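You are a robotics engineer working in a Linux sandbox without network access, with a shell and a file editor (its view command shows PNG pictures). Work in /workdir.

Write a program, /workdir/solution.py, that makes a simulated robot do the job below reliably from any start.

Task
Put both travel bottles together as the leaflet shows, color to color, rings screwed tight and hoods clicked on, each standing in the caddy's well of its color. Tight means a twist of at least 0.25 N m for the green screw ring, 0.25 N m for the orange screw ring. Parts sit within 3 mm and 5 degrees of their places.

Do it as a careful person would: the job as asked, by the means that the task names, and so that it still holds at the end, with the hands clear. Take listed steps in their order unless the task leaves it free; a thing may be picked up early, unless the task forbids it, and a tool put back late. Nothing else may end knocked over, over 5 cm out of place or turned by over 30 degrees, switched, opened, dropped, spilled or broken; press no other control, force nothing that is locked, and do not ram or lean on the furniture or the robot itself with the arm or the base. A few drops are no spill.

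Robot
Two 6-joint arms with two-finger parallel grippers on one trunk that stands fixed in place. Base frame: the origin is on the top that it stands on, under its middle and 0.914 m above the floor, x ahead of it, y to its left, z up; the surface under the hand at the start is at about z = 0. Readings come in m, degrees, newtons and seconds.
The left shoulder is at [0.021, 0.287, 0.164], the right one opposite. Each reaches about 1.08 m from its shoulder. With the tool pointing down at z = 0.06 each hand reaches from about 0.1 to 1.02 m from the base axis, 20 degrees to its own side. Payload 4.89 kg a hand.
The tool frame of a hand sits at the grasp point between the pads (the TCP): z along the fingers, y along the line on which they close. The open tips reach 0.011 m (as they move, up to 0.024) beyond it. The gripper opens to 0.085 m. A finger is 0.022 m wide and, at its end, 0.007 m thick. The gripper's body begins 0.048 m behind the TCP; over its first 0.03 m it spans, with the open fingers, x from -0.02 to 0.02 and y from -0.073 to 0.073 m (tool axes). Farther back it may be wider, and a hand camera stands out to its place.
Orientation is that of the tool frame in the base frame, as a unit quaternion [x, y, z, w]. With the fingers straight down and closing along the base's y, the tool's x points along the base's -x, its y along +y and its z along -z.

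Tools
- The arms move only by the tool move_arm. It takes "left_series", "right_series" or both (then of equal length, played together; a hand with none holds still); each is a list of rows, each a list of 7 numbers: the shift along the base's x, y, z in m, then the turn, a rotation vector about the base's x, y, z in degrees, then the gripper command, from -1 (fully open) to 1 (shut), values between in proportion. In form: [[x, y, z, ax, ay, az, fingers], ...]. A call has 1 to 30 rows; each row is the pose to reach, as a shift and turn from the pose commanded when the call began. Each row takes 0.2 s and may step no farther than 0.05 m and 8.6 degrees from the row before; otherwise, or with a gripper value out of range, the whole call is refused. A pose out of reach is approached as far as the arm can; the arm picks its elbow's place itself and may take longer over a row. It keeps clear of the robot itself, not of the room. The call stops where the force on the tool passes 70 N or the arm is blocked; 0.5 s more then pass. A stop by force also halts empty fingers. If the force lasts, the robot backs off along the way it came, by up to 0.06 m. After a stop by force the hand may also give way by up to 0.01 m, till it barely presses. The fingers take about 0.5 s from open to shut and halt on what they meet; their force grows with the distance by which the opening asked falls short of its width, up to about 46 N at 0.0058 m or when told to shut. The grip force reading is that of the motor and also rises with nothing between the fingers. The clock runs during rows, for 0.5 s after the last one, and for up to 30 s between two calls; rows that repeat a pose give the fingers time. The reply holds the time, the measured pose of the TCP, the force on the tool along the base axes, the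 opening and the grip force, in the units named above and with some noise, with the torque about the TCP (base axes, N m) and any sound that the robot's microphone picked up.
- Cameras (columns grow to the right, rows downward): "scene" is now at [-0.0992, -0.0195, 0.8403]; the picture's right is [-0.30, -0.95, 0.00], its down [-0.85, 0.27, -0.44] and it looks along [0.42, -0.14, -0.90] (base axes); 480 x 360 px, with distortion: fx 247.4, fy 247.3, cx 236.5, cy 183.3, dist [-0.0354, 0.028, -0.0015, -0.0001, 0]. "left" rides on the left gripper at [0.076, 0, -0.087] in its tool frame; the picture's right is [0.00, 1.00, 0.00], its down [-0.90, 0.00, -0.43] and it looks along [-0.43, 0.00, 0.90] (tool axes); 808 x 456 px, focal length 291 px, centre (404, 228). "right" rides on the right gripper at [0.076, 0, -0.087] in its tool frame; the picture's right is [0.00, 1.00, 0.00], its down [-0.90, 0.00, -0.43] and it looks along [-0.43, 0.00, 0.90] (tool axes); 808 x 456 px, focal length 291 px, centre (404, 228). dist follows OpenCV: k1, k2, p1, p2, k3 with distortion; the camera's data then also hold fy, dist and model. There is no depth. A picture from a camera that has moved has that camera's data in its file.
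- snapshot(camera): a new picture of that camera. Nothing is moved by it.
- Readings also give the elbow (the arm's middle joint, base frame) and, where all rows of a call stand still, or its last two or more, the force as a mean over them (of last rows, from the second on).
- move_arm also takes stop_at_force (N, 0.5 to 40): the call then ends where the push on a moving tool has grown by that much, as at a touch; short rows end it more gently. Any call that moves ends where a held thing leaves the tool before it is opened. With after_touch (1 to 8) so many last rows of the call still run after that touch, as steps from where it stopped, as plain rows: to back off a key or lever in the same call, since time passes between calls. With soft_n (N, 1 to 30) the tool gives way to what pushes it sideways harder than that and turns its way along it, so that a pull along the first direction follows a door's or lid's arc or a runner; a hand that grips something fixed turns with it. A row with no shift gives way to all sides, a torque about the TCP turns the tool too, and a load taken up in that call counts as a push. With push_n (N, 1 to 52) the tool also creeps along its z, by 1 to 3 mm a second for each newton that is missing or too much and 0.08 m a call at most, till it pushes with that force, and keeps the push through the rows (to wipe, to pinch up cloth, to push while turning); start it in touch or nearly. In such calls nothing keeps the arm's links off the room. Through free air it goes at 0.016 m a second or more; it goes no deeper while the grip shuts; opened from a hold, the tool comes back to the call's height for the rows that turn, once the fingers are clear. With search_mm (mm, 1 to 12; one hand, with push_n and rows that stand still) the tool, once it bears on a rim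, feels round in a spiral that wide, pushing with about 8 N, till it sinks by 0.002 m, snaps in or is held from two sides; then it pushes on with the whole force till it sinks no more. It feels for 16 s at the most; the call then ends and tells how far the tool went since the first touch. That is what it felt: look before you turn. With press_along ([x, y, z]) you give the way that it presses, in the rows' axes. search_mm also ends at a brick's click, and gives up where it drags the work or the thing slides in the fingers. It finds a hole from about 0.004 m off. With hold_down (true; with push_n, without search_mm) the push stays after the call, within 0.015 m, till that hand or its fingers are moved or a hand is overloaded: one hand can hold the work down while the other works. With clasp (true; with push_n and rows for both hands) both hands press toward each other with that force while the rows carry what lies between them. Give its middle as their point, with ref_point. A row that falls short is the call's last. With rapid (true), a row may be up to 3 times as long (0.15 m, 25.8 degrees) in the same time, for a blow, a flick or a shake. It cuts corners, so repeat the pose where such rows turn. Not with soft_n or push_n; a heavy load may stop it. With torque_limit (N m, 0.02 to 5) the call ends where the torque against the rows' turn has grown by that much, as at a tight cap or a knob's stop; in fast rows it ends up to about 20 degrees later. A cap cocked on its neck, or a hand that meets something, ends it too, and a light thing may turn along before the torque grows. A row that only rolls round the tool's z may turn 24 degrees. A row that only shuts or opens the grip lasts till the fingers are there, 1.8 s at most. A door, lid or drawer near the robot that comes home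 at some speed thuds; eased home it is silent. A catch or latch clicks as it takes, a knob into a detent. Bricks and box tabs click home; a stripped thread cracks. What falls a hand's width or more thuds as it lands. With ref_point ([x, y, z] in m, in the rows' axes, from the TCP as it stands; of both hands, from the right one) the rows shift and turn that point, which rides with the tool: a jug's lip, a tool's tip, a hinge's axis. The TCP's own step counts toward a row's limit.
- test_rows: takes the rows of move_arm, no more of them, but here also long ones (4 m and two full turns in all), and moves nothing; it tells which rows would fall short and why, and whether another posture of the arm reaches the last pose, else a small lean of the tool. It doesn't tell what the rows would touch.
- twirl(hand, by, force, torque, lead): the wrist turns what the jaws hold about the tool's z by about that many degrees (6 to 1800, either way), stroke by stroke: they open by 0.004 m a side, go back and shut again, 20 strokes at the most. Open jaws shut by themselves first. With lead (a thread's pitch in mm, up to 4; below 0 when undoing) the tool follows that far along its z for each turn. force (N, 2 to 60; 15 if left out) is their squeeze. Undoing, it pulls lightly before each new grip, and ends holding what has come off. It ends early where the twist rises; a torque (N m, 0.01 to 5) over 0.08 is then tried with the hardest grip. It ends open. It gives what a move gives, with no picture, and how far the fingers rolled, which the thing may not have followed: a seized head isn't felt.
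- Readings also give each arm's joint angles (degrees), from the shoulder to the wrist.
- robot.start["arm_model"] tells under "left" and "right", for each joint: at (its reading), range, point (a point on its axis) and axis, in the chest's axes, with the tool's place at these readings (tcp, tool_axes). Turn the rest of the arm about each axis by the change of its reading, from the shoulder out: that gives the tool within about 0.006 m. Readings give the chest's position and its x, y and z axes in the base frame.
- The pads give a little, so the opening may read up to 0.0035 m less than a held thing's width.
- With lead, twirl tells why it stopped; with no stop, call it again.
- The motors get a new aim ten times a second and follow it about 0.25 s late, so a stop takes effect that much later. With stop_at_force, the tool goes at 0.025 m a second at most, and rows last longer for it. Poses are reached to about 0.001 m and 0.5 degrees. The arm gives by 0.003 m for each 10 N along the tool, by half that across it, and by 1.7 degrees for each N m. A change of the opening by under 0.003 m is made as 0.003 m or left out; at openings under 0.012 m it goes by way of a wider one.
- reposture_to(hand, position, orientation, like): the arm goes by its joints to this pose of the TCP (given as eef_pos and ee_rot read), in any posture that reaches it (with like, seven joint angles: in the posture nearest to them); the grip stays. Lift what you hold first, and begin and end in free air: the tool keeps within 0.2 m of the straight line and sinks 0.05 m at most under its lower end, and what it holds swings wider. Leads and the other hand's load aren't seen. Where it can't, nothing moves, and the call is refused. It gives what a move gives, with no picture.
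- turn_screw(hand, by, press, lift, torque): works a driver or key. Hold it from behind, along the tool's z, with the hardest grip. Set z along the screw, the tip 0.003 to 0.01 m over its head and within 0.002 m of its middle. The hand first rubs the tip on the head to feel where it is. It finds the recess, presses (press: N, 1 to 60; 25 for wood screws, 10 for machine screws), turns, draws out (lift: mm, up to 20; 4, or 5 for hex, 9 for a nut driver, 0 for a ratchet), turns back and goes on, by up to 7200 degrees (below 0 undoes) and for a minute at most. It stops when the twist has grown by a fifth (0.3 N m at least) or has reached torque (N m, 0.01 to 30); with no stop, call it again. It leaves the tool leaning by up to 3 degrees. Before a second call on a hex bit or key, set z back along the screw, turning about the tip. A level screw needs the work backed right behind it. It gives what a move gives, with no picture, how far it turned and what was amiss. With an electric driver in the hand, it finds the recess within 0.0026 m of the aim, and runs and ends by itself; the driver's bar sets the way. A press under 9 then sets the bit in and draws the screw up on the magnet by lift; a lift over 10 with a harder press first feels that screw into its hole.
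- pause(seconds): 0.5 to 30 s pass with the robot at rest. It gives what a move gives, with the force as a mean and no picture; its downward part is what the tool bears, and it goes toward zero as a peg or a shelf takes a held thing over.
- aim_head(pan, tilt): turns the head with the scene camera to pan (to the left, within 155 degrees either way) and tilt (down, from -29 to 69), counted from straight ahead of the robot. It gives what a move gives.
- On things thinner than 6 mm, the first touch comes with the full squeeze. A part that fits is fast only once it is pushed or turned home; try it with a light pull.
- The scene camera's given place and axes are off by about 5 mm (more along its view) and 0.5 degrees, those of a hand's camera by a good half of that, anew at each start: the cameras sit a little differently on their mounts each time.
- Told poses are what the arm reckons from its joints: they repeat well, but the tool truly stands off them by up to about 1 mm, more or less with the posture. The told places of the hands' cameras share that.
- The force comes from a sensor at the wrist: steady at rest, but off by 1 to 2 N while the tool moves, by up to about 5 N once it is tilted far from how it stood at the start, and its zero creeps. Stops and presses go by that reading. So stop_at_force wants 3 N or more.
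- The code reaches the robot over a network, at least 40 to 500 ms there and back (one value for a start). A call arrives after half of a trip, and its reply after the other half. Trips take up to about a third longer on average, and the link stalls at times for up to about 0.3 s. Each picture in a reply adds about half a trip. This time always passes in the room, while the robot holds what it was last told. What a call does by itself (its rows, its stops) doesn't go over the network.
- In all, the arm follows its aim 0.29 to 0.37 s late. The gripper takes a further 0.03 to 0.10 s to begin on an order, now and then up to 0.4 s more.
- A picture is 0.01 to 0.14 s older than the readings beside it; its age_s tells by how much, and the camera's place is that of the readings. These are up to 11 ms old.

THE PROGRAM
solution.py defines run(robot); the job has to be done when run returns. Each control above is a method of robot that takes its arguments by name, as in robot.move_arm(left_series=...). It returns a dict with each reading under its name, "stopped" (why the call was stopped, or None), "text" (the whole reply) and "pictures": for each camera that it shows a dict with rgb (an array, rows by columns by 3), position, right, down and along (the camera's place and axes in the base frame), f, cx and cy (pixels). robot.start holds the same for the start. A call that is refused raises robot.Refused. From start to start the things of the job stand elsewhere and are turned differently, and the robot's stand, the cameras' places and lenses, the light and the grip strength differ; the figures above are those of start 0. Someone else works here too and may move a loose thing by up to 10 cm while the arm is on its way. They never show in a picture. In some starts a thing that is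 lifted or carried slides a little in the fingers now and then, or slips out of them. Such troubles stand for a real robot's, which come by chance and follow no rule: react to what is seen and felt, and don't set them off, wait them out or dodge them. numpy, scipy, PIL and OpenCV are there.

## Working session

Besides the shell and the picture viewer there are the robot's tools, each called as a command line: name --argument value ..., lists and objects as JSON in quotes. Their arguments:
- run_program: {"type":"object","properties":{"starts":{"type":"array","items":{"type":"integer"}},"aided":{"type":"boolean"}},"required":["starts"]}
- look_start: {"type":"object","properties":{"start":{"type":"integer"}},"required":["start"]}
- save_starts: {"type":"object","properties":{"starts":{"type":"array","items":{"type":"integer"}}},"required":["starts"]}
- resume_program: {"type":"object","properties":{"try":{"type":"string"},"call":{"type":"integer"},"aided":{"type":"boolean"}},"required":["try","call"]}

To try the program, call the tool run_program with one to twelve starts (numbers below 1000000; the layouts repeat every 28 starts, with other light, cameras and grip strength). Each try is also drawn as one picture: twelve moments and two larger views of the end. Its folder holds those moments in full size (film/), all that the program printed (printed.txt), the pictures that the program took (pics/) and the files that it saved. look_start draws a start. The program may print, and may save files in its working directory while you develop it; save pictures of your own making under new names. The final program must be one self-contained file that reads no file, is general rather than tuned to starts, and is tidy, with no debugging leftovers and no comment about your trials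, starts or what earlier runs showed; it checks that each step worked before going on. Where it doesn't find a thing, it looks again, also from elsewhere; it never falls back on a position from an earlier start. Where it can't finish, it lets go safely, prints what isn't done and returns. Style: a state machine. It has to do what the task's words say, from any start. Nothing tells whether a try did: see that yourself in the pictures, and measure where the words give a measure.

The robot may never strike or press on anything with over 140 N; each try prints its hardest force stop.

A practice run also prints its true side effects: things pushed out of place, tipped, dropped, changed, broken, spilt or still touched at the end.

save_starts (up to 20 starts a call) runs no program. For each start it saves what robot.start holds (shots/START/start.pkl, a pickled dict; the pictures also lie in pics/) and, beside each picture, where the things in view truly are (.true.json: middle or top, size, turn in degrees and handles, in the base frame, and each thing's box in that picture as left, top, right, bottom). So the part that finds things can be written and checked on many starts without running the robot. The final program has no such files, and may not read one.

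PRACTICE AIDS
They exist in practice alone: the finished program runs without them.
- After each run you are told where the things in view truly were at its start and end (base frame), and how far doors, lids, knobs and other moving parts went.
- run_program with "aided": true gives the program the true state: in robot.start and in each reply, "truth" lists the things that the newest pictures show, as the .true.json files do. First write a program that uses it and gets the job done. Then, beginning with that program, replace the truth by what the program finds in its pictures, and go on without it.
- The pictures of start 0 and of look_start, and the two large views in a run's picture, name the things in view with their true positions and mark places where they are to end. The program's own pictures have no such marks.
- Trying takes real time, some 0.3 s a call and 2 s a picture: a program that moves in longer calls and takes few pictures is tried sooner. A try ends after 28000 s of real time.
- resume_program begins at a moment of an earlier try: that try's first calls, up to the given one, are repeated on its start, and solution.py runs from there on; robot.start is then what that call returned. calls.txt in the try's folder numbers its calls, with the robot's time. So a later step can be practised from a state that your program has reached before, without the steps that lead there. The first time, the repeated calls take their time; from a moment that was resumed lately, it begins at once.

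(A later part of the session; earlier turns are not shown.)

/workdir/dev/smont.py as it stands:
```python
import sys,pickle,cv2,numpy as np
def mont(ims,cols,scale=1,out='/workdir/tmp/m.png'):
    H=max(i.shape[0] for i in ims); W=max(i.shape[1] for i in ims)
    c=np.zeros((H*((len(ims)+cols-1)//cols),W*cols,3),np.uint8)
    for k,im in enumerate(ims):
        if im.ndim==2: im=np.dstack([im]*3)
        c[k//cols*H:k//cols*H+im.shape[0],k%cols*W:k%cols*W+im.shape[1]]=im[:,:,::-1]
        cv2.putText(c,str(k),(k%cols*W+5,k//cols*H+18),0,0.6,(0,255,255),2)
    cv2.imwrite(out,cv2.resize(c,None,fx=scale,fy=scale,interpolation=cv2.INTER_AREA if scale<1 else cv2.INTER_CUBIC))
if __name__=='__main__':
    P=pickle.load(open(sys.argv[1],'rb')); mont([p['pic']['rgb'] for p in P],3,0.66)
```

```bash
cd /workdir; cat dev/src/30_find.py dev/src/35_scene.py
```

```text
# ---------------------------------------------------------------- finding things

PATCH = 96
EDGE_WEIGHT = 0.1


class Silhouette:
    """How a thing at a given pose would show in a picture, drawn on a small square patch."""

    def __init__(self, picture, thing, pose, others):
        shape = thing.shape
        self.picture, self.tone = picture, picture.tones[thing.colour]
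        self.usable = False
        middle, self.depth = picture.project(transform(pose, UP * shape.height / 2))
        if self.depth < 0.06 or np.any(middle < -30) or np.any(middle > np.add(picture.size, 30)):
            return
        self.solids = [self.polygon(pose, piece) for piece in shape.pieces]
        self.holes = [self.polygon(pose, [end]) for end in shape.bore or []]
        corners = np.vstack([pixels for _, pixels in self.solids])
        self.zoom = PATCH / (1.4 * np.ptp(corners, axis=0).max())
        self.corner = (corners.min(0) + corners.max(0) - PATCH / self.zoom) / 2
        self.mask = self.paint(self.solids).max(0)
        self.doubtful = np.zeros_like(self.mask)    # where the colour may show for another reason
        if shape.glass:
            # The band's outside shows well, its inside only dimly.
            level = 1000 * transform(np.linalg.inv(pose), picture.pose[:3, 3])[2]
            low, high = shape.pieces[0]
            ends = [self.polygon(pose, [end]) for end in (low, high)]
            self.holes = [end for end, faces in zip(ends, (level < low[1], level > high[1])) if faces]
            self.doubtful = self.mask & ~self.paint(ends).min(0)
        if self.holes:
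            self.mask = self.mask & ~self.paint(self.holes).min(0)
        self.visible = self.cut(picture.robot_depth) > 100 * self.depth
        for other in others:
            spot, depth = picture.project(other.centre)
            near = np.linalg.norm(spot - middle) * min(depth, self.depth) < 0.12 * picture.lens[0, 0]
            if other is not thing and depth > 0.05 and near:
                if depth < self.depth:
                    self.visible &= ~self.cover(other.pose, other.shape.body)
                elif other.colour == thing.colour:
                    self.doubtful |= self.cover(other.pose, other.shape.pieces)
        self.shown = (self.mask & self.visible).sum()
        self.usable = self.shown > max(0.25 * self.mask.sum(), 25 * self.zoom ** 2)

    def cover(self, pose, profiles):
        return self.paint([self.polygon(pose, profile) for profile in profiles]).max(0)

    def polygon(self, pose, profile):
        points = transform(pose, circles(profile)).reshape(-1, 3)
        pixels = self.picture.project(points)[0]
        corners = hull(pixels)
        return points[corners], pixels[corners]

    def paint(self, polygons):
        layers = np.zeros((len(polygons), PATCH, PATCH), np.uint8)
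        for layer, (_, pixels) in zip(layers, polygons):
            draw(layer, (pixels - self.corner) * self.zoom, 1)
        return layers > 0

    def cut(self, image):
        scaling = np.column_stack([np.eye(2) / self.zoom, self.corner])
        return cv2.warpAffine(image, scaling, (PATCH, PATCH), flags=cv2.INTER_LINEAR | cv2.WARP_INVERSE_MAP)

    def overlap(self):
        """How well the colour fills the silhouette and stays within it, from 0 to 1."""
        tone = np.clip(0.02 * self.cut(self.tone) - 0.4, 0, 1) * self.visible
        inside = cv2.distanceTransform(self.mask.astype(np.uint8), cv2.DIST_L2, 3)
        outside = cv2.distanceTransform((~self.mask).astype(np.uint8), cv2.DIST_L2, 3)
        core = (inside > 0.5 * self.zoom + 0.5) & self.visible
        fringe = (outside > 0.7 * self.zoom + 0.5) & (outside < 12) & ~self.doubtful
        return tone[core].sum() / (core.sum() + tone[fringe].sum() + 1)

    def edges(self, reach):
        """Points of the outline, their outward normals, and how far out the colour's edge is seen."""
        points, pixels, normals = [], [], []
        for sign, polygons in ((1, self.solids), (-1, self.holes)):
            for corners, spots in polygons:
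                ring = np.hstack([corners, spots])
                ring = np.vstack([ring, ring[:1]])
                length = np.r_[0, np.linalg.norm(np.diff(ring[:, 3:], axis=0), axis=1).cumsum()]
                marks = np.arange(0, length[-1], 2.0)
                here, after = (np.column_stack([np.interp(marks + ahead, length, column) for column in ring.T])
                               for ahead in (0, 0.05))
                points.append(here[:, :3])
                pixels.append(here[:, 3:])
                normals.append(sign * unit(after[:, 3:] - here[:, 3:])[:, ::-1] * [1, -1])
        points, pixels, normals = map(np.vstack, (points, pixels, normals))

        def at(layer, offset):
            spots = np.round((pixels - self.corner) * self.zoom + offset * normals).astype(int)
            return layer[tuple(np.clip(spots, 0, PATCH - 1).T[::-1])]

        margin = 2 * self.zoom + 1
        free = at(self.mask, -2) & ~at(self.mask, 2) & at(self.visible, margin) & at(self.visible, -margin)
        points, pixels, normals = points[free], pixels[free], normals[free]
        if not free.any():
            return points, normals, np.zeros(0)

        def across(image, offsets):
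            return self.picture.sample(image, pixels[:, None] + offsets[..., None] * normals[:, None])

        span = max(reach * self.picture.lens[0, 0] / self.depth, 2.0)
        steps = np.arange(-span - 1.5, span + 1.6, 0.5)
        tone = across(self.tone, steps) / 100
        coloured = np.clip(4 * tone[:, :-6] + 0.4, 0, 1)
        drop = ndimage.uniform_filter1d(coloured * (tone[:, :-6] - tone[:, 6:]), 3, axis=1)
        best = (drop - 0.25 * np.abs(steps[3:-3]) / span).argmax(1)
        offsets = steps[3:-3][best]
        for _ in range(2):
            colours = across(self.picture.rgb, offsets[:, None] + np.linspace(-2, 2, 9))
            contrast = colours[:, 0] - colours[:, -1]
            share = np.einsum("nkc,nc->nk", colours - colours[:, -1:], contrast) / ((contrast ** 2).sum(1) + 1)[:, None]
            offsets = offsets + np.clip((share.sum(1) - 4.5) / 2, -0.8, 0.8)
        found = drop[np.arange(len(best)), best] > 0.3
        return points[found], normals[found], offsets[found]


def silhouettes(parts, picture, others, motion):
    views = (Silhouette(picture, part, motion @ part.pose, others) for part in parts)
    return [view for view in views if view.usable]


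def agreement(parts, pictures, others, motion=np.eye(4)):
    """How well the better half of the pictures agrees with the moved parts; None if none would show them."""
    scores = []
    for views in filter(None, (silhouettes(parts, picture, others, motion) for picture in pictures)):
        areas = [view.shown / view.zoom ** 2 for view in views]
        scores.append(np.average([view.overlap() for view in views], weights=areas))
    return np.mean(sorted(scores)[-max(2, (len(scores) + 1) // 2):]) if scores else None


def motions(shifts=(), turns=()):
    """Ways in which a pose may be off, each as long as its likely size."""
    return np.array([[*shift, 0, 0, 0] for shift in shifts] + [[0, 0, 0, *turn] for turn in turns])


SLIDING = motions(0.03 * np.eye(3)[:2])
ROLLING = motions(0.03 * np.eye(3)[:2], [UP])
TUMBLING = motions(0.01 * np.eye(3), 0.3 * np.eye(3))


def freedom_on_counter(pose):
    return SLIDING if abs(pose[2, 2]) > 0.99 else ROLLING


def fit(parts, pictures, others, freedom, reaches=(0.008, 0.004, 0.002, 0.001), pivot=None):
    """The motion, made up of the given ways, that brings the parts' outlines onto their edges."""
    pivot = parts[0].centre if pivot is None else pivot
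    motion, amounts = np.eye(4), np.zeros(len(freedom))
    for reach in reaches:
        slopes, misses, slack = [], [], []
        for view in (view for picture in pictures for view in silhouettes(parts, picture, others, motion)):
            points, normals, offsets = view.edges(reach)
            speeds = freedom[:, None, :3] + np.cross(freedom[:, None, 3:], points - pivot)
            flow = view.picture.project(points + 1e-3 * speeds)[0] - view.picture.project(points)[0]
            slopes.append(1e3 * (flow * normals).sum(-1).T)
            misses.append(offsets)
            slack.append(np.full(len(offsets), 0.5 + 0.15 * reach * view.picture.lens[0, 0] / view.depth))
        if sum(map(len, misses)) < 8:
            break
        slopes, misses, slack = map(np.concatenate, (slopes, misses, slack))
        step = np.zeros(len(freedom))
        for leniency in (4, 2, 1, 1, 1):
            weights = EDGE_WEIGHT / (1 + ((misses - slopes @ step) / (leniency * slack)) ** 2) / slack ** 2
            step = np.linalg.solve(slopes.T * weights @ slopes + np.eye(len(freedom)),
                                   slopes.T @ (weights * misses) - amounts)
        amounts += step
        change = amounts @ freedom
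        motion = make_pose(pivot + change[:3], change[3:]) @ make_pose(-pivot)
    return motion


def blobs(thing, pictures):
    """Per picture, the middles of patches of the thing's colour and about its size."""
    for picture in pictures:
        mask = ((picture.tones[thing.colour] > 55) & (picture.robot_depth > 0)).astype(np.uint8)
        if thing.colour == "grey":
            mask = cv2.morphologyEx(mask, cv2.MORPH_OPEN, np.ones((5, 5), np.uint8))
        _, _, stats, middles = cv2.connectedComponentsWithStats(mask)
        scale = picture.project(picture.cast(middles, 0.03))[1] / picture.lens[0, 0]
        share = stats[:, cv2.CC_STAT_AREA] * scale ** 2 / (np.pi * thing.shape.radius ** 2)
        yield picture, middles[(share > 0.1) & (share < 4.5) & (stats[:, cv2.CC_STAT_AREA] > 30)]


WORK_AREA = np.array([[-0.12, -0.78], [0.72, 0.78]])


def well_places(well, pictures, others):
    """The few free places at which the pictures show most of a well's rim."""
    grid = np.mgrid[WORK_AREA[0, 0]:WORK_AREA[1, 0]:0.008, WORK_AREA[0, 1]:WORK_AREA[1, 1]:0.008]
    places = np.column_stack([*grid.reshape(2, -1), np.zeros(grid[0].size)])
    votes = np.zeros(len(places))
    for picture in pictures:
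        tone = np.maximum(picture.tones[well.colour], 0)
        rim, around = (picture.sample(tone, picture.project(places[:, None] + ring[::4])[0]).mean(1)
                       for ring in circles([(35, 36), (52, 0)]))
        votes += np.maximum(rim - 0.5 * around, 0) ** 2
    for other in others:
        votes[other.distance(places) < 0.02] = 0
    votes[votes < ndimage.maximum_filter(votes.reshape(grid[0].shape), 7).ravel()] = 0
    return places[np.argsort(-votes)[:4]]


def guesses(thing, tilt, pictures, others):
    """Rough poses of a thing in one of its rests, wherever several pictures show its colour."""
    shape, standing = thing.shape, tilt in (0, 180)
    middle = transform(resting(shape, (0, 0), tilt), UP * np.mean(sum(shape.pieces, []), axis=0)[1] / 1000)
    places = [picture.cast(middles, middle[2]) for picture, middles in blobs(thing, pictures)]
    if shape.glass and standing:
        # Only the near side of the band shows.
        places = [spots + 0.02 * unit((spots - picture.pose[:3, 3]) * [1, 1, 0])
                  for spots, picture in zip(places, pictures)]
    places = np.vstack(places)
    places = places[np.all((places[:, :2] > WORK_AREA[0]) & (places[:, :2] < WORK_AREA[1]), axis=1)]
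    for other in others:
        # The caddy's plate round the wells is as pale as a teat.
        places = places[other.distance(places) > (0.02 if (shape, other.shape) == (TEAT, WELL) else 0.004)]
    while len(places):
        close = np.linalg.norm(places[:, None] - places, axis=2) < 0.012
        group = close[close.sum(1).argmax()]
        if group.sum() < min(2, len(pictures) / 4):
            return
        for heading in [0] if standing else range(0, 360, 30):
            yield resting(shape, places[group].mean(0) - transform(spun(heading), middle), tilt, heading)
        places = places[~group]


def search(thing, pictures, others, hunches=None):
    """How well the best pose for a thing is borne out, and that pose.

    The thing is sought at rest on the counter. With hunches, it may also lean or lie near one of them.
    """
    def rated(pose):
        score = agreement([Thing(thing.shape, thing.colour, pose)], pictures, others) or 0
        if thing.shape.glass:
            score = 0.55 * score + 0.75 * (agreement([Thing(thing.shape.glass, "grey", pose)], pictures, others) or 0)
        return score, pose

    def refined(pose, freedom):
        return rated(fit([Thing(thing.shape, thing.colour, pose)], pictures, others, freedom) @ pose)

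    def best(rated_poses, count):
        return sorted(rated_poses, key=lambda pair: -pair[0])[:count]

    found = [(0.0, None)]
    for tilt in thing.shape.rests:
        for score, pose in best(map(rated, guesses(thing, tilt, pictures, others)), 4):
            if score > 0.2:
                score, pose = refined(pose, freedom_on_counter(pose))
                found.append((score - 0.02 * (tilt != 0), pose))
        if best(found, 1)[0][0] > 0.9 and 180 not in thing.shape.rests:
            break
    if hunches is not None and best(found, 1)[0][0] < 0.8:
        for pose in hunches + [pose for score, pose in best(found, 4) if score > 0.35]:
            score, pose = refined(refined(pose, TUMBLING)[1], TUMBLING)
            found.append((score - 0.08, pose))
    return best(found, 1)[0]


# ---------------------------------------------------------------- what is known of the counter

# Agreement with the pictures that leaves no doubt, that counts as a find, and that confirms a known thing.
SURE, FOUND, SEEN = 0.85, 0.62, 0.45


def due(thing, stack):
    """Whether a thing is the next to go on a stack."""
    return (LEAFLET[len(stack) - 1:][:1] == (thing.shape,)
            and (thing.colour == stack[0].colour or thing.colour not in COLOURS))


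def put(parts, place):
    """Stands parts upright over a place, each at its height."""
    for part in parts:
        part.pose = upright(place, part.pose[2, 3])


class Scene:
    """The things and the map, as the pictures have shown them."""

    def __init__(self, body):
        self.body = body
        self.cameras = {hand: Camera() for hand in HANDS}
        self.things = [Thing(shape, colour) for shape in (WELL, BOTTLE, HOOD, RING) for colour in COLOURS]
        self.things += [Thing(shape, colour) for shape, colour in 2 * [(VENT, "blue")] + 2 * [(TEAT, "grey")]]
        self.stacks = {well.colour: [well] for well in self.things[:2]}
        self.held = None        # the thing in a hand,
        self.holder = None      # that hand,
        self.in_hand = None     # and the thing's pose in its tool frame
        self.carving = Carving()
        unseen = np.zeros(GRID_SIZE, bool)
        unseen[int((0.25 - GRID_ORIGIN[0]) / CELL):, :, :int(CEILING / CELL)] = True
        self.fill(unseen)

    def fill(self, solid):
        self.distance = (ndimage.distance_transform_edt(~solid, CELL) - CELL / 2).astype(np.float32)

    def known(self, but=None):
        return [thing for thing in self.things if thing.pose is not None and thing is not but]

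    def loose(self):
        placed = [thing for stack in self.stacks.values() for thing in stack]
        return [thing for thing in self.things if thing not in placed and thing is not self.held]

    def under(self, thing):
        """The stack on which a thing lies, if any."""
        return [part for stack in self.stacks.values() for part in stack
                if np.linalg.norm((thing.centre - stack[0].centre)[:2]) < WELL.radius]

    def missing(self):
        return [thing for thing in self.things if thing.pose is None]

    def gaps(self, centres, radii, slack=0.0, beside=(), skip=False):
        """For each ball, the gap to the nearest obstacle; balls marked `skip` may be `beside` some things."""
        cells = ((centres - GRID_ORIGIN) / CELL).reshape(-1, 3).T
        gaps = ndimage.map_coordinates(self.distance, cells, order=1, mode="nearest")
        gaps = gaps.reshape(centres.shape[:-1]) + np.maximum(centres[..., 2] - GRID_SIZE[2] * CELL, 0) + slack
        for thing in self.known(but=self.held):
            gaps = np.minimum(gaps, np.where(skip & (thing in beside), 1.0, thing.distance(centres)))
        return gaps - radii

    def take(self, thing, hand):
        self.held, self.holder, self.in_hand = thing, hand, np.linalg.inv(self.body.pose(hand)) @ thing.pose

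    def release(self):
        thing, thing.pose = self.held, self.body.pose(self.holder) @ self.in_hand
        self.held = self.holder = self.in_hand = None
        return thing

    def picture(self, hand):
        if self.held:
            self.held.pose = self.body.pose(self.holder) @ self.in_hand
        return Picture(hand, self.body.snapshot(hand), self.body, self.cameras[hand]).develop()

    def calibrate(self, pictures):
        calibrate(pictures, self.cameras)
        balance(pictures, bare_counter(pictures), self.cameras)
        for picture in pictures:
            picture.develop()

    def chart(self, pictures):
        things = self.known(but=self.held)
        self.carving.add(pictures, bare_counter(pictures), things)
        self.fill(self.carving.solid(things))

    def match(self, parts, pictures, freedom, **options):
        """The motion that fits parts to the pictures, and the agreement with them then."""
        motion = fit(parts, pictures, self.known(), freedom, **options)
        return motion, agreement(parts, pictures, self.known(), motion)

    def refit(self, thing, pictures, least=SEEN):
        """Corrects where a loose thing lies; tells whether the pictures show it, None if they cannot."""
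        motion, score = self.match([thing], pictures, freedom_on_counter(thing.pose))
        if score is None:
            return None
        if score > least:
            thing.pose = motion @ thing.pose
        return bool(score > least)

    def align(self, stack, pictures, with_top=False):
        """Corrects where a stack stands, and returns the pictures' agreement with it."""
        marks = stack[:2] + [part for part in stack[2:][-1:] if with_top and part.shape is not TEAT]
        motion, score = self.match(marks, pictures, SLIDING)
        if score and score > SEEN:
            put(stack, transform(motion, stack[0].centre))
        return score or 0

    def sits(self, thing, base, pictures):
        """Whether the pictures show a thing squarely on the part under it."""
        put([thing], base.centre)
        if thing.shape is TEAT:
            # Pale on pale shows badly, but a teat in its place hides the vent's blue disc.
            disc = transform(base.pose, circles([(17, 59.7)]))
            blue = [np.mean(picture.sample(picture.tones["blue"], picture.project(disc)[0]) > 50)
                    for picture in pictures]
            return max(blue) < 0.3 and (agreement([thing], pictures, self.known()) or 0) > 0.3
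        motion, score = self.match([thing], pictures, SLIDING)
        return (score or 0) > SEEN and np.linalg.norm(motion[:3, 3]) < 0.003

    def find_stack(self, stack, pictures):
        well, found = stack[0], []
        for place in well_places(well, pictures, [thing for thing in self.loose() if thing.pose is not None]):
            well.pose = upright(place, 0)
            put(stack, place)
            found.append((self.align(stack, pictures), well.centre))
        score, place = max(found, key=lambda pair: pair[0])
        put(stack, place)
        if score < FOUND:
            well.pose = None

    def find_doubtful(self, thing, pictures):
        """Accepts a less than sure find of a thing: in its place, askew on its stack, or on the counter."""
        stacks = [stack for stack in self.stacks.values() if due(thing, stack)]
        places = [upright(stack[0].centre, thing.shape.seat) for stack in stacks]
        for stack, thing.pose in zip(stacks, places):
            if self.sits(thing, stack[-1], pictures):
                stack.append(thing)
                return
        score, pose = search(thing, pictures, self.known(but=thing), places)
        thing.pose = pose if score > FOUND else None

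    def locate(self, pictures, thorough):
        """Finds what is missing or no longer where it was; doubtful finds count only when `thorough`."""
        line_up(pictures)
        stacks = self.stacks.values()
        for stack in stacks:
            if stack[0].pose is None or self.align(stack, pictures) < FOUND:
                self.find_stack(stack, pictures)
        if any(stack[0].pose is None for stack in stacks):
            return
        for thing in self.loose():
            if thing.pose is not None and self.refit(thing, pictures, FOUND) is False:
                thing.pose = None
        for thing in self.missing():
            score, pose = search(thing, pictures, self.known())
            thing.pose = pose if score > SURE else None
        for thing in self.missing() if thorough else []:
            self.find_doubtful(thing, pictures)
        # A falling part may have knocked an unfastened one off its stack.
        for stack in stacks if not self.missing() and not any(map(self.under, self.loose())) else []:
            if stack[-1].shape in (VENT, TEAT) and not self.sits(stack[-1], stack[-2], pictures):
                stack.pop().pose = None
```

```bash
cd /workdir; cat dev/src/40_plan.py dev/src/45_grasp.py; cat dev/tail_log.py
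```

```text
# ---------------------------------------------------------------- clear ways

ROOMY = 0.025           # the gap to obstacles that is kept wherever there is room for it
SHUNNED = 15            # degrees round a posture at which an arm came to grief
# Added to the map's distances: the lower links keep out of the mapped area by themselves,
# and the outer ones keep further off because the map may miss thin corners.
MAP_SLACK = np.select([links("foot", "shoulder", "upper"), links("hand")], [1.0, 0.0], -0.015)


def joint_line(a, b):
    return np.linspace(a, b, int(np.abs(b - a).max() / 1.5) + 2)


def shortened(stops, link):
    """A way with its corners cut wherever there is a link."""
    points = np.vstack([joint_line(a, b)[:-1:8] for a, b in zip(stops, stops[1:])] + [stops[-1]])
    kept = [0]
    while kept[-1] < len(points) - 1:
        kept.append(next(k for k in range(len(points) - 1, kept[-1], -1)
                         if k == kept[-1] + 1 or link(points[kept[-1]], points[k])))
    return list(points[kept])


def load_balls(shape, in_hand):
    """Balls (x, y, z, radius) in the tool frame that fill a held part."""
    radii, heights = np.array(shape.balls).T / 1000
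    return np.column_stack([transform(in_hand, heights[:, None] * UP), radii])


class Planner:
    """Finds clear ways for one arm while the other stands still."""

    def __init__(self, body, scene):
        self.body, self.scene = body, scene
        self.random = np.random.default_rng(0)
        self.shunned = []       # pairs of a hand and a posture

    def allowed(self, hand, joints):
        near = [np.abs(joints - posture).max(1) < SHUNNED for side, posture in self.shunned if side == hand]
        return ~np.any(near, axis=0)

    def gaps(self, hand, joints, openings, other_arm, load=None, beside=()):
        """Per posture, the room to spare from the robot and the counter, and the gap to all else."""
        spare, gaps = [robot_gap(hand, joints, other_arm)], []
        for opening in openings:
            centres, radii = arm_balls(hand, joints, opening)
            spare.append(10 * (centres[..., 2] - radii - 0.008 * (radii > 0.006))[:, ~links("foot")].min(1))
            room = self.scene.gaps(centres, radii, MAP_SLACK, beside, links("hand"))
            gaps.append((room + (ROOMY - 0.012) * links("shoulder"))[:, ~links("foot")].min(1))
        if load is not None:
            points, own = carried(forward(hand, joints), load[:, :3]), ~links("hand", "wrist3")
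            robot = np.vstack([TRUNK, other_arm])
            gaps += [self.scene.gaps(points, load[:, 3], 0.0, beside, True).min(1),
                     ball_gaps(points, load[:, 3], robot[:, :3], robot[:, 3]).min(1),
                     ball_gaps(points, load[:, 3], centres[:, own], radii[own]).min(1)]
        return np.min(spare, axis=0), np.min(gaps, axis=0)

    def route(self, hand, start, goal, opening, other_arm, load=None):
        """The postures at the corners of a clear way from start to goal, or None."""
        ends = np.array([start, goal])
        end_spare, end_gap = self.gaps(hand, ends, [opening], other_arm, load)
        if not (end_spare[1] > -0.003 and end_gap[1] > 0):
            return None
        end_poses = forward(hand, ends)

        def clear(joints):
            spare, gap = self.gaps(hand, joints, [opening], other_arm, load)
            poses = forward(hand, joints)
            away = np.linalg.norm(poses[:, None, :3, 3] - end_poses[:, :3, 3], axis=2)
            roomy = gap >= np.minimum((end_gap + 0.25 * away).min(1), ROOMY) - 0.003
            safe = spare >= np.minimum((end_spare + 0.05 * away).min(1), 0.008) - 0.002
            level = (poses[:, 2, 3] > min(end_poses[:, 2, 3].min(), 0.16) - 0.02) & (poses[:, 2, 3] < 0.56)
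            return roomy & safe & level & (self.allowed(hand, joints) | (away.min(1) < 0.05))

        def link(a, b):
            return clear(joint_line(a, b)).all()

        return self.over_the_top(hand, ends, link) or self.roundabout(ends, clear, link)

    @staticmethod
    def over_the_top(hand, ends, link):
        """The direct way, or the lowest one that rises, crosses and comes down."""
        poses = forward(hand, ends)
        for height in (0, *np.arange(poses[:, 2, 3].min() + 0.03, 0.5, 0.04)):
            rise = np.maximum(height - poses[:, 2, 3], 0)
            raised = inverse(hand, shifted(poses, rise[:, None] * UP))
            stops = [ends[0], *raised[rise > 0], ends[1]]
            if not np.isnan(stops).any() and all(link(a, b) for a, b in zip(stops, stops[1:])):
                return stops
        return None

    def roundabout(self, ends, clear, link):
        """Grows a random tree from each end until they meet."""
        trees = [[[end]] for end in ends]
        low = np.maximum(ends.min(0) - 45, JOINT_MIN)
        high = np.minimum(ends.max(0) + 45, JOINT_MAX)
        for turn in range(500):
            target = self.random.uniform(low, high)
            tips = []
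            for side in (turn % 2, 1 - turn % 2):
                branch = min(trees[side], key=lambda way: np.abs(way[-1] - target).sum())
                line = joint_line(branch[-1], target)
                free = clear(line)
                reached = len(line) if free.all() else int(np.argmin(free))
                if reached < 4 and not free.all():
                    break
                target = line[reached - 1]
                trees[side].append(branch + [target])
                tips.append(target)
            if len(tips) == 2 and np.allclose(*tips):
                stops = trees[1][-1] + trees[0][-1][-2::-1]
                return shortened(shortened(stops, link)[::-1], link)
        return None

    def travel(self, hand, goal):
        """Takes an arm, with what it holds, to a posture; tells whether there was a way."""
        body, scene = self.body, self.scene
        if np.abs(body.joints(hand) - goal).max() < 1:
            return True
        load = load_balls(scene.held.shape, scene.in_hand) if scene.holder == hand else None
        opening = max(body.width(hand), body.asked[hand])
        stops = self.route(hand, body.joints(hand), goal, opening, body.balls(OTHER[hand]), load)
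        for a, b in zip(stops or [], (stops or [])[1:]):
            try:
                if not body.follow(hand, forward(hand, joint_line(a, b))[1:], 0.045 if load is None else 0.035):
                    raise Trouble(f"the {hand} arm was stopped on its way: {body.reading['stopped']}")
            except Trouble:
                if load is None or body.gripping(hand):
                    self.shunned.append((hand, body.joints(hand) + (b - a) * SHUNNED / np.abs(b - a).max()))
                raise
        return stops is not None


# ---------------------------------------------------------------- grasps

@dataclass(frozen=True)
class Grip:
    low: float              # how near the finger tips come to the part's lower end
    width: float            # what the opening reads on the part
    squeeze: float          # opening asked for in the grip
    wide: float             # opening on the way in
    flipped: bool = False   # for a part that lies foot up


GRIPS = {BOTTLE: Grip(0.0550, 0.0545, 0.0500, 0.080),
         VENT: Grip(0.0635, 0.0125, 0.0080, 0.036),
         TEAT: Grip(0.0055, 0.0275, 0.0270, 0.060),
         RING: Grip(0.0064, 0.0495, 0.0460, 0.078),
         HOOD: Grip(0.0080, 0.0550, 0.0520, 0.082)}
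FLIPPED_GRIPS = {BOTTLE: Grip(0.040, 0.0545, 0.050, 0.080, True),
                 VENT: Grip(0.036, 0.0065, 0.002, 0.030, True),
                 RING: Grip(0.005, 0.0550, 0.051, 0.080, True),
                 HOOD: Grip(0.030, 0.0550, 0.052, 0.082, True)}
HOVER = 0.08
PAD_HALF = 0.011
LOOSE_ON_RING = 0.066
# Between -75 and -15 degrees the camera would look straight down a part's axis.
LEANS = (-90, -75, -15, 0, 15, 30, 45, 60, 75, 90)
HEADINGS = np.array([spun(degrees) for degrees in range(0, 360, 10)])
PARK = np.array([-18.0, 10, 72, 44, 102, -14])
PARK_PANS = (-18, -50, -85, 20, 55)
FREE_SPOTS = np.mgrid[0.26:0.5:0.03, -0.39:0.4:0.03, 0.04:0.05].reshape(3, -1).T


def grasp_pose(shape, grip, lean):
    """The tool's pose in the frame of a part that it holds at a lean from the part's axis."""
    side = np.sign(lean) or 1
    pose = tool_pose((0, 0, 0), 0, lean)
    corner = transform(pose, np.array([side * PAD_HALF, 0, finger_reach(grip.width)]))
    pose = shifted(pose, np.array([-side * PAD_HALF * (1 - abs(lean) / 45), 0, grip.low]) - corner)
    return make_pose(UP * shape.height, (np.pi, 0, 0)) @ pose if grip.flipped else pose


def all_round(pose, centre):
    """A pose, turned to every heading about the upright through a point."""
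    return shifted(HEADINGS @ shifted(pose, -centre), centre)


def parked(pan):
    return np.r_[pan, PARK[1:]]


@dataclass
class Dock:
    """A pose of the tool at a thing, and the straight way out of there."""
    pose: np.ndarray
    way_out: np.ndarray
    hover: np.ndarray       # the joint angles at the end of that way
    cost: float


@dataclass
class Transfer:
    thing: Thing
    grip: Grip
    hand: str
    park: np.ndarray        # where the other arm waits
    pick: Dock
    cost: float
    tries: int              # at seating the thing, before it is set down for a new grasp


class GraspPlanner(Planner):
    """Chooses arms, grasps and headings that keep clear of everything."""

    def docks(self, hand, poses, ways_out, openings, other_arm, beside, load=None):
        """Those of the tool's poses that can be reached and left, the roomiest first."""
        ways_out = np.broadcast_to(ways_out, (len(poses), 3))
        left, least, last = np.arange(len(poses)), np.ones(len(poses)), None
        for share in (0, 0.25, 0.5, 0.75, 1):
            joints = inverse(hand, shifted(poses[left], share * ways_out[left]))
            good = np.abs(joints - (joints if last is None else last)).max(1) < 25
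            left, joints = left[good], joints[good]
            if not len(left):
                return []
            spare, gap = self.gaps(hand, joints, openings, other_arm, load if share else None, beside)
            least[left] = np.min([least[left], gap, np.where(spare > 0, spare + 0.012, 0)], axis=0)
            good = (least[left] > 0.003) & (self.allowed(hand, joints) | (share < 1))
            left, last = left[good], joints[good]
        costs = 6 * (1 - np.minimum(least[left] / ROOMY, 1)) ** 2
        docks = [Dock(poses[k], ways_out[k], hover, cost) for k, hover, cost in zip(left, last, costs)]
        return sorted(docks, key=lambda dock: dock.cost)

    def pick_docks(self, hand, thing, grip, grasp, other_arm):
        poses = thing.pose @ HEADINGS @ grasp
        poses = poses[(np.abs(poses[:, 2, 1]) < max(0.1, 1.2 - thing.tilt / 40)) & (poses[:, 2, 2] < 0)]
        load = load_balls(thing.shape, np.linalg.inv(grasp)) - [0, 0, 0, 0.012]
        stack = self.scene.under(thing)
        return [dock for ways_out in ([UP] if stack else [UP, -poses[:, :3, 2]])
                for dock in self.docks(hand, poses, HOVER * ways_out, (grip.wide, grip.width),
                                       other_arm, [thing, *stack], load)]

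    def put_docks(self, hand, thing, grip, in_hand, target, other_arm, stack):
        poses = target @ HEADINGS @ np.linalg.inv(in_hand)
        poses = all_round(poses[poses[:, 2, 2].argmin()], transform(target, UP * thing.shape.height / 2))
        return self.docks(hand, poses, HOVER * UP, (grip.wide, grip.width), other_arm, [thing, *stack],
                          load_balls(thing.shape, in_hand))

    def waiting_arms(self, pans):
        """For each working hand, the postures in which the other arm can wait, with its balls."""
        for hand, pan in itertools.product(HANDS, pans):
            if self.gaps(OTHER[hand], parked(pan), [OPEN], standing_arm(hand, PARK))[1] > 0.015:
                yield hand, parked(pan), standing_arm(OTHER[hand], parked(pan))

    def transfers(self, thing, grip, target, stack, pans):
        """Ways of taking a thing to a target pose, on a stack or on the counter."""
        for (hand, park, other_arm), lean in itertools.product(self.waiting_arms(pans), LEANS):
            grasp = grasp_pose(thing.shape, grip, lean)
            picks = self.pick_docks(hand, thing, grip, grasp, other_arm)
            puts = picks and self.put_docks(hand, thing, grip, np.linalg.inv(grasp), target, other_arm, stack)
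            for pick in picks if puts else []:
                tilt = degrees_between(-pick.pose[:3, 2], UP)
                cost = (pick.cost + min(put.cost + np.abs(put.hover - pick.hover).sum() / 400 for put in puts)
                        + (abs(lean) / 40) ** 1.5 + (lean < 0) + (tilt / 40) ** 1.5
                        + np.abs(pick.hover - PARK).sum() / 600 + 0.5 * (park[0] != PARK[0]))
                yield Transfer(thing, grip, hand, park, pick, cost, 2 if stack else 0)

    def best_transfer(self, things, grip, target, stack=()):
        """The best way of taking one of the things to the target, or None."""
        options = []
        for pans in (PARK_PANS[:1], PARK_PANS[1:]):
            options += [option for thing in things for option in self.transfers(thing, grip, target, stack, pans)]
            if any(option.cost < 3 for option in options):
                break
        for option in sorted(options, key=lambda option: option.cost)[:8]:
            if self.route(option.hand, PARK, option.pick.hover, grip.wide, standing_arm(OTHER[option.hand], option.park)):
                return option
        return None

    def free_places(self, thing):
        """Poses in which a thing can be set down with room all round, the most useful first."""
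        room = self.scene.gaps(FREE_SPOTS, 0.0, beside=[thing], skip=True)
        merit = np.minimum(room, 0.15) - 0.05 * np.linalg.norm(FREE_SPOTS - thing.centre, axis=1)
        spots = []
        for spot in FREE_SPOTS[np.argsort(-merit)]:
            if len(spots) < 3 and all(np.linalg.norm(spot - other) > 0.15 for other in spots):
                spots.append(spot)
        # A vent stands only in its rack.
        tilts = [tilt for tilt in thing.shape.rests if tilt or thing.shape is not VENT]
        return [resting(thing.shape, spot, tilt) for tilt in tilts for spot in spots]

    def best_detour(self, thing):
        """The best way of taking a thing to where it is easier to grasp, or None."""
        for target, grips in itertools.product(self.free_places(thing), (GRIPS, FLIPPED_GRIPS)):
            if thing.shape in grips and (transfer := self.best_transfer([thing], grips[thing.shape], target)):
                return transfer
        return None

    def best_strokes(self, ring, stack):
        """The hand, the other's park, the first dock and the sweep for the longest clockwise strokes."""
        poses = all_round(upright(ring.centre, RING.seat) @ grasp_pose(RING, GRIPS[RING], 0), ring.centre)
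        options = []
        for hand, park, other_arm in self.waiting_arms(PARK_PANS):
            docks = self.docks(hand, poses, HOVER * UP, [LOOSE_ON_RING], other_arm, stack)
            docks.sort(key=lambda dock: dock.hover[5] * MIRROR[hand][1])
            for first, last in itertools.combinations(range(len(docks)), 2):
                sweep = abs(docks[last].hover[5] - docks[first].hover[5])
                if sweep < 10 * (last - first) + 5 and sweep < 176:
                    cost = (max(dock.cost for dock in docks[first:last + 1]) + 200 / sweep + 0.5 * (park[0] != PARK[0])
                            + np.abs(self.body.joints(hand) - docks[first].hover).sum() / 900)
                    options.append((cost, hand, park, docks[first], sweep))
        return self.cheapest(options, f"no hand has room to turn the {ring}")

    def best_press(self, hood, stack):
        """The hand, the other's park and the dock for pressing on a hood's top."""
        poses = all_round(tool_pose((*hood.centre[:2], HOOD.seat + HOOD.height + finger_reach(0)), 0), hood.centre)
        options = [(dock.cost + 0.5 * (park[0] != PARK[0]) + np.abs(self.body.joints(hand) - dock.hover).sum() / 300,
                    hand, park, dock) for hand, park, other_arm in self.waiting_arms(PARK_PANS)
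                   for dock in self.docks(hand, poses, 0.04 * UP, [OPEN], other_arm, stack)]
        return self.cheapest(options, f"no hand has room to press the {hood}")

    def cheapest(self, options, complaint):
        if not options:
            self.shunned.clear()
            raise Trouble(complaint)
        return min(options, key=lambda option: option[0])[1:]




# ================= dev logging
import pickle,time,traceback,os
_L=open('log.txt','w'); _S=dict(state='',n=0,calls=0,job=None,truth=None)
def _log(*a): print(*a,file=_L,flush=True)
_f=lambda v,k=1000,d=1: ' '.join('%.*f'%(d,k*x) for x in v)
class _Spy:
    def __init__(s,r): s.r=r; s.start=r.start; s.Refused=r.Refused
    def move_arm(s,**k):
        if time.time()-_S['t0']>3500 or _S['calls']>1000: raise RuntimeError('dev budget')
        _S['calls']+=1; R=s.r.move_arm(**k); h='left' if 'left_series' in k else 'right'; rows=k[h+'_series']
        extra=[l for l in R['text'].splitlines() if any(w in l for w in('heard','stopped','reach','slid','fell','left the'))]
        extra=[l[:170] for l in extra]
        _log('   #%d t%.0f %s n%d [%s] %s -> %s F %s Tz %.2f w %.1f g %.0f q6 %.0f'%(_S['calls'],R['clock'],h[0],len(rows),_f(rows[-1][:3]),{a:b for a,b in k.items() if 'series' not in a} or '',_f(R[h+'_eef_pos']),_f(R[h+'_ft_force'],1),R[h+'_ft_torque'][2],1000*R[h+'_grip_width'],R[h+'_gripper_force'],R[h+'_joint angles'][-1]),*extra)
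        return R
    def snapshot(s,**k):
        if time.time()-_S['t0']>3500 or _S['calls']>1000: raise RuntimeError('dev budget')
        _S['calls']+=1; R=s.r.snapshot(**k); _S['truth']=R.get('truth'); return R
_picture=Scene.picture
def _spicture(self,hand):
    p=_picture(self,hand); _S['n']+=1
    pickle.dump(dict(hand=hand,state=_S['state'],pic=dict(rgb=p.rgb,f=p.lens[0,0],cx=p.lens[0,2]+.5,cy=p.lens[1,2]+.5,position=p.told[:3,3],right=p.told[:3,0],down=p.told[:3,1],along=p.told[:3,2]),truth=_S['truth'],
        reading={k:v for k,v in self.body.reading.items() if k not in('pictures','truth','arm_model')},cams={h:(c.mount,c.gain) for h,c in self.cameras.items()},
        poses=[t.pose for t in self.things],held=self.things.index(self.held) if self.held else None,stacks={c:[self.things.index(t) for t in st] for c,st in self.stacks.items()}),open('p%03d.pkl'%_S['n'],'wb'))
    if _S['state'] not in('survey','search'): _log('   pic',_S['n'],'#%d'%_S['calls'])
    return p
Scene.picture=_spicture
def _true(th):
    key={'well':'caddy','bottle':th.colour+' travel','ring':th.colour+' screw','hood':th.colour+' bottle hood','vent':'vent','teat':'teat'}[th.shape.name]
    c=[t for t in _S['truth'] or [] if key in t['name'] and 'centre' in t]
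    if not c or th.pose is None: return ''
    t=min(c,key=lambda t:np.linalg.norm(t['centre']-th.centre)); x=np.array(t['centre'])
    if th.shape is WELL: a=np.radians(t['yaw']); x=x+(0.05 if th.colour=='orange' else -0.05)*np.array([np.cos(a),np.sin(a),0])
    return 'ERR %s tilt %s yaw %s'%(_f(th.centre-x),t.get('tilt'),t.get('yaw'))
_match=Scene.match
def _smatch(self,parts,pictures,freedom,**o):
    m,sc=_match(self,parts,pictures,freedom,**o)
    if len(pictures)<2:
        th=parts[-1]; new=Thing(th.shape,th.colour,m@th.pose)
        _log('   fit','+'.join(p.shape.name for p in parts[:-1]),th,'dof',len(freedom),'score %.2f'%(-1 if sc is None else sc),'moved',_f(new.centre-th.centre),'foot',_f((new.pose-th.pose)[:3,3]),'tilt %.1f'%new.tilt,_true(new))
    return m,sc
Scene.match=_smatch
_sits=Scene.sits
def _ssits(self,thing,base,pictures):
    r=_sits(self,thing,base,pictures); x=''
    if thing.shape is TEAT:
        disc=transform(base.pose,circles([(17,59.7)])); x='blue %.2f score %.2f '%(max(np.mean(p.sample(p.tones['blue'],p.project(disc)[0])>50) for p in pictures),agreement([thing],pictures,self.known()) or 0)+_true(thing)
    _log('   sits',thing,r,x); return r
Scene.sits=_ssits
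_search=search
def search(thing,pictures,others,hunches=None):
    r=_search(thing,pictures,others,hunches)
    if _S['state']!='survey' or r[0]<0.8: _log('   search',thing,'H' if hunches is not None else '','%.2f'%r[0],'' if r[1] is None else _f(Thing(thing.shape,'',r[1]).centre)+' tilt %.0f'%Thing(thing.shape,'',r[1]).tilt)
    return r
def _wrap(name):
    f=getattr(Job,name)
    def g(self):
        _S['state']=name; _log(name.upper(),'#%d'%_S['calls'],'real %.0f'%(time.time()-_S['t0']))
        if name=='choose':
            sc=self.scene; ix=sc.things.index
            pickle.dump(dict(cams={h:(c.mount,c.gain) for h,c in sc.cameras.items()},poses=[t.pose for t in sc.things],stacks={c:[ix(t) for t in st] for c,st in sc.stacks.items()},fastened=[ix(t) for t in self.fastened],held=sc.held and ix(sc.held),hand=self.hand,asked=self.body.asked,
                distance=sc.distance.astype(np.float16),reading={k:v for k,v in self.body.reading.items() if k not in('pictures','truth','arm_model')}),open('s%03d.pkl'%_S['calls'],'wb'))
        if name=='approach':
            t=self.transfer; _log('  ',t.thing,_f(t.thing.centre),'tilt %.0f'%t.thing.tilt,t.hand,'lean %.0f'%degrees_between(-t.pick.pose[:3,2],t.thing.pose[:3,2]),'tries',t.tries,'flipped'*t.grip.flipped,'park',t.park[0],'cost %.1f'%t.cost)
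        try: return f(self)
        except Trouble as e: _log('TROUBLE',e); raise
    setattr(Job,name,g)
for _n in 'survey search choose approach grasp carry seat verify screw press recover finish set_down inspect'.split():
    if hasattr(Job,_n): _wrap(_n)
def run(robot):
    _S['t0']=time.time(); job=Job(_Spy(robot)); state=job.survey
    if robot.start['clock']>1:
        d=pickle.load(open(open('/workdir/tmp/resume.txt').read().strip(),'rb')); sc=job.scene
        for h,(m,g) in d['cams'].items(): sc.cameras[h].mount,sc.cameras[h].gain=m,g
        for t,p in zip(sc.things,d['poses']): t.pose=p
        sc.stacks={c:[sc.things[i] for i in st] for c,st in d['stacks'].items()}; job.fastened={sc.things[i] for i in d['fastened']}
        sc.distance=d['distance'].astype(np.float32); job.hand=d['hand']; job.surveyed=True; job.body.asked=d['asked']; state=job.choose
        if 'left_eef_pos' not in robot.start: job.body.reading=d['reading']
    try: job.run(state)
    except Exception: traceback.print_exc(); traceback.print_exc(file=_L)
```

```bash
cd /workdir; cat tmp/t49.py; echo ------; cat tmp/t50.py; echo -----; cat dev/view.py dev/off.py dev/surv.py
```

```text
import sys; sys.path.insert(0,'/workdir/dev')
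from view import *
from collections import defaultdict
R=defaultdict(list)
def terr(th,T,pose=None): return err(th,T,pose)[:2]
for run in sorted(glob.glob('/workdir/runs/02[24]_*')):
    for f in sorted(glob.glob(run+'/p*.pkl')):
        d=pickle.load(open(f,'rb'))
        if d['state']!='seat' or d['held'] is None: continue
        p,sc=loadp(run.split('/')[-1],int(f[-7:-4])); th=sc.held; T=p.truth
        st=min(sc.stacks.values(),key=lambda s:np.linalg.norm((s[0].centre-th.centre)[:2]))
        if not due(th,st): continue
        ea=terr(th,T); tool=p.tool; x,y,z=tool[:3,:3].T
        m,s=sc.match([th],[p],motions([0.003*x,0.001*y,0.003*z],[0.06*y,0.005*x]),pivot=tool[:3,3]+0.01*z); eb=terr(th,T,m@th.pose)
        ref=st[min(1,len(st)-1)]; top=[q for q in st[2:][-1:] if q.shape is not TEAT]
        V={'all':st[:2]+top,'nowell':(st[1:2]+top) or st,'top':top or st[1:2] or st,'none':[]}
        for k,marks in V.items():
            mm,ss=sc.match(marks,[p],SLIDING) if marks else (np.eye(4),1)
            es=terr(ref,T,mm@ref.pose)
            R[th.shape.name,k,'kin'].append((np.linalg.norm(es-ea),ss or 0,f[14:])); R[th.shape.name,k,'fit'].append((np.linalg.norm(es-eb),ss or 0,f[14:]))
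pickle.dump(dict(R),open('/workdir/tmp/R.pkl','wb'))
for k,v in R.items():
    e=np.array([x[0] for x in v]); s=np.array([x[1] for x in v]); ok=~np.isnan(e)
    print(k,ok.sum(),'rms %.2f'%np.sqrt(np.nanmean(e**2)),'top',np.sort(e[ok])[-4:].round(1),'min score',np.sort(s)[:3].round(2))
------
import sys; sys.path.insert(0,'/workdir/dev')
from view import *
for run in sorted(glob.glob('/workdir/runs/02[24]_*')):
    for f in sorted(glob.glob(run+'/p*.pkl')):
        d=pickle.load(open(f,'rb'))
        if d['state'] not in('seat','grasp') or d['held'] is None: continue
        p,sc=loadp(run.split('/')[-1],int(f[-7:-4])); th=sc.held; T=p.truth
        ea=err(th,T); tool=p.tool; x,y,z=tool[:3,:3].T
        s0=agreement([th],[p],sc.known()) or 0
        m,s=sc.match([th],[p],motions([0.003*x,0.001*y,0.003*z],[0.06*y,0.005*x]),pivot=tool[:3,3]+0.01*z); eb=err(th,T,m@th.pose)
        foot=1000*np.linalg.norm((m@th.pose-th.pose)[:3,3]); tt=[t.get('tilt') for t in T if 'centre' in t and np.linalg.norm(t['centre']-th.centre)<0.012]
        if foot>2.2 or np.linalg.norm(ea)>2.8: print(f[14:],d['state'],th,'s0 %.2f s %.2f foot %.1f'%(s0,s or 0,foot),'kin',ea.round(1),'tilt %.1f'%th.tilt,'fit',eb.round(1),'tilt %.1f'%Thing(th.shape,'',m@th.pose).tilt,'true',tt)
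-----
import sys; sys.path.insert(0,'/workdir/dev')
from off import *
def loadp(run,n):
    d=pickle.load(open((glob.glob('/workdir/runs/%s/p%03d.pkl'%(run,n))+glob.glob('/workdir/runs/%s*/p%03d.pkl'%(run,n)))[0],'rb'))
    cam=Camera(*d['cams'][d['hand']]); p=Picture(d['hand'],d['pic'],Body(Fake(d['reading'])),cam).develop(); p.truth=d['truth']; p.d=d
    sc=Scene.__new__(Scene); sc.things=things()
    for t,q in zip(sc.things,d['poses']): t.pose=q
    sc.held=None if d['held'] is None else sc.things[d['held']]
    sc.stacks={c:[sc.things[i] for i in st] for c,st in d['stacks'].items()}
    return p,sc
def drawn(p,sc,lines=True):
    im=np.clip(p.rgb*p.camera.gain*1.15,0,255).astype(np.uint8).copy()
    for th in sc.known() if lines else []:
        v=Silhouette(p,th,th.pose,[])
        if hasattr(v,'mask'):
            for _,px in v.solids+v.holes: cv2.polylines(im,[(px*16).astype(np.int32)],True,(255,0,255),1,cv2.LINE_AA,4)
    cv2.putText(im,p.d['state'],(40,18),0,0.6,(255,255,0),2)
    return im
if __name__=='__main__':
    ims=[]
    for a in sys.argv[2:]:
        p,sc=loadp(sys.argv[1],abs(int(a))); ims.append(drawn(p,sc,int(a)>0))
    mont(ims,min(2,len(ims)),1 if len(ims)<7 else 0.8)
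import sys; sys.path.insert(0,'/workdir/dev')
import pickle,glob,time,os,json
import main
from main import *
from smont import mont
np.set_printoptions(precision=4,suppress=True,linewidth=170)
class Fake:
    def __init__(s,r): s.start=r
CACHE='/workdir/tmp/cams.pkl'
def load(f,develop=True):
    P=pickle.load(open(f,'rb')); mounts={h:Camera() for h in HANDS}
    pics=[Picture(p['hand'],p['pic'],Body(Fake(p['reading'])),mounts[p['hand']]) for p in P]
    C=pickle.load(open(CACHE,'rb')) if os.path.exists(CACHE) else {}
    if f not in C:
        calibrate(pics,mounts); balance(pics,bare_counter(pics),mounts); C[f]={h:(mounts[h].mount,mounts[h].gain) for h in HANDS}; pickle.dump(C,open(CACHE,'wb'))
    for h in HANDS: mounts[h].mount,mounts[h].gain=C[f][h]
    if develop:
        for p in pics: p.develop()
    T={}
    for p,q in zip(P,pics):
        q.truth=p['truth']; q.reading=p['reading']
        for t in p['truth'] or []:
            if 'centre' in t and 'size' in t: T[t['name'],round(t['centre'][0]*25),round(t['centre'][1]*25)]=t
    return pics,mounts,list(T.values())
SURVEYS=sorted(glob.glob('/workdir/runs/01[78]*/survey.pkl'),key=lambda f:int(f.split('start')[1].split('/')[0]))
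def name(f): return f.split('/')[-2]
def mstr(m): return ' | '.join(str(np.round(np.r_[m[h][:3,3]*1000,Rotation.from_matrix(m[h][:3,:3]).as_rotvec(degrees=True)],2)) for h in HANDS)
def things():
    L=[Thing(s,c) for s in (WELL,BOTTLE,HOOD,RING) for c in ('green','orange')]
    return L+[Thing(VENT,'blue'),Thing(VENT,'blue'),Thing(TEAT,'grey'),Thing(TEAT,'grey')]
def true_centres(th,T):
    if th.shape is WELL:
        c=[t for t in T if 'caddy' in t['name']][0]; a=np.radians(c['yaw']); return [np.array(c['centre'])+(0.05 if th.colour=='orange' else -0.05)*np.array([np.cos(a),np.sin(a),0])]
    key={'bottle':th.colour+' travel','ring':th.colour+' screw','hood':th.colour+' bottle hood','vent':'vent','teat':'teat'}[th.shape.name]
    return [np.array(t['centre']) for t in T if key in t['name'] and 'centre' in t]
def err(th,T,pose=None):
    c=th.centre if pose is None else transform(pose,UP*th.shape.height/2)
    return min((1000*(c-x) for x in true_centres(th,T)),key=np.linalg.norm,default=np.full(3,np.nan))
def overlay(p,th,pose,others=(),S=4,size=None):
    v=Silhouette(p,th,pose,others)
    if not hasattr(v,'mask'): return np.zeros((PATCH*S,PATCH*S,3),np.uint8)
    z=v.zoom*S; A=np.column_stack([np.eye(2)/z,v.corner]); im=cv2.warpAffine(np.clip(p.rgb*p.camera.gain*1.2,0,255).astype(np.uint8),A,(PATCH*S,PATCH*S),flags=cv2.INTER_CUBIC|cv2.WARP_INVERSE_MAP)
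    for _,px in v.solids+v.holes:
        for q in ((px-v.corner)*z).round().astype(int): cv2.circle(im,tuple(map(int,q)),0,(255,0,255),-1)
    P,N,O=v.edges(0.002)
    for q in ((p.project(P)[0]+N*O[:,None]-v.corner)*z).round().astype(int): cv2.circle(im,tuple(map(int,q)),1,(255,255,0),-1)
    cv2.putText(im,'%.2f'%v.overlap(),(30,18),0,0.55,(255,255,255),2)
    return im
"""All surveys in one form."""
from view import *
RUNS=[f for f in SURVEYS]+sorted(glob.glob('/workdir/runs/022_*'),key=lambda f:int(f.split('start')[1]))
def rname(f): return f.split('/')[3]
class B:
    def __init__(s): pass
def survey(f):
    if f.endswith('.pkl'): pics,cams,T=load(f)
    else:
        run=rname(f); n=1; pics=[]
        last=loadp(run,19)[0].d['cams']; cams={h:Camera(*last[h]) for h in HANDS}
        while True:
            d=pickle.load(open(f+'/p%03d.pkl'%n,'rb'))
            if d['state']!='survey': break
            p=Picture(d['hand'],d['pic'],Body(Fake(d['reading'])),cams[d['hand']]).develop(); p.truth=d['truth']; p.reading=d['reading']; pics.append(p); n+=1
        T=list({(t['name'],round(t['centre'][0]*25),round(t['centre'][1]*25)):t for p in pics for t in p.truth or [] if 'centre' in t and 'size' in t}.values())
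    sc=Scene(Body(Fake(pics[-1].reading))); sc.cameras=cams
    return pics,sc,T
def located(f):
    pics,sc,T=survey(f); c='/workdir/tmp/loc_%s.pkl'%rname(f)
    if not os.path.exists(c):
        sc.locate(pics,True); pickle.dump(([t.pose for t in sc.things],np.packbits(np.array(bare_counter(pics)),axis=-1),bare_counter(pics)[0].shape,[p.told for p in pics]),open(c,'wb'))
    poses,bits,shape,told=pickle.load(open(c,'rb'))
    for p,q in zip(pics,told): p.told=q
    for t,q in zip(sc.things,poses): t.pose=q
    return pics,sc,T,list(np.unpackbits(bits,axis=-1)[...,:shape[1]])
def leaflet_points(T):
    t=[t for t in T if 'leaflet' in t['name']][0]; a=np.radians(t['yaw']); u=np.array([np.cos(a),np.sin(a),0]); v=np.cross(UP,u); v*=np.sign(v@t['centre'])
    c=np.array(t['centre'])*[1,1,0]
    return np.array([c+s*u*t['size'][0]/2+(h*0.134-0.5*t['size'][1])*v+h*UP*t['size'][2] for s in np.linspace(-1,1,21) for h in np.linspace(0,1,11)])
def heightmap(sc,k=3):
    solid=sc.distance<0; H=(solid*np.arange(solid.shape[2])).max(2)*CELL
    im=cv2.applyColorMap((H/0.3*255).astype(np.uint8),cv2.COLORMAP_JET)[::-1,::-1,::-1].copy(); im=cv2.resize(im,None,fx=k,fy=k,interpolation=cv2.INTER_NEAREST)
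    U=lambda x:(int((GRID_SIZE[1]-1-(x[1]-GRID_ORIGIN[1])/CELL)*k),int((GRID_SIZE[0]-1-(x[0]-GRID_ORIGIN[0])/CELL)*k))
    for t in sc.known(): cv2.circle(im,U(t.centre),int(t.shape.radius/CELL*k),(255,255,255),1)
    return im,U

def carve(pics,bare,things):
    c=Carving(); c.add(pics,bare,things); return c.solid(things)
```

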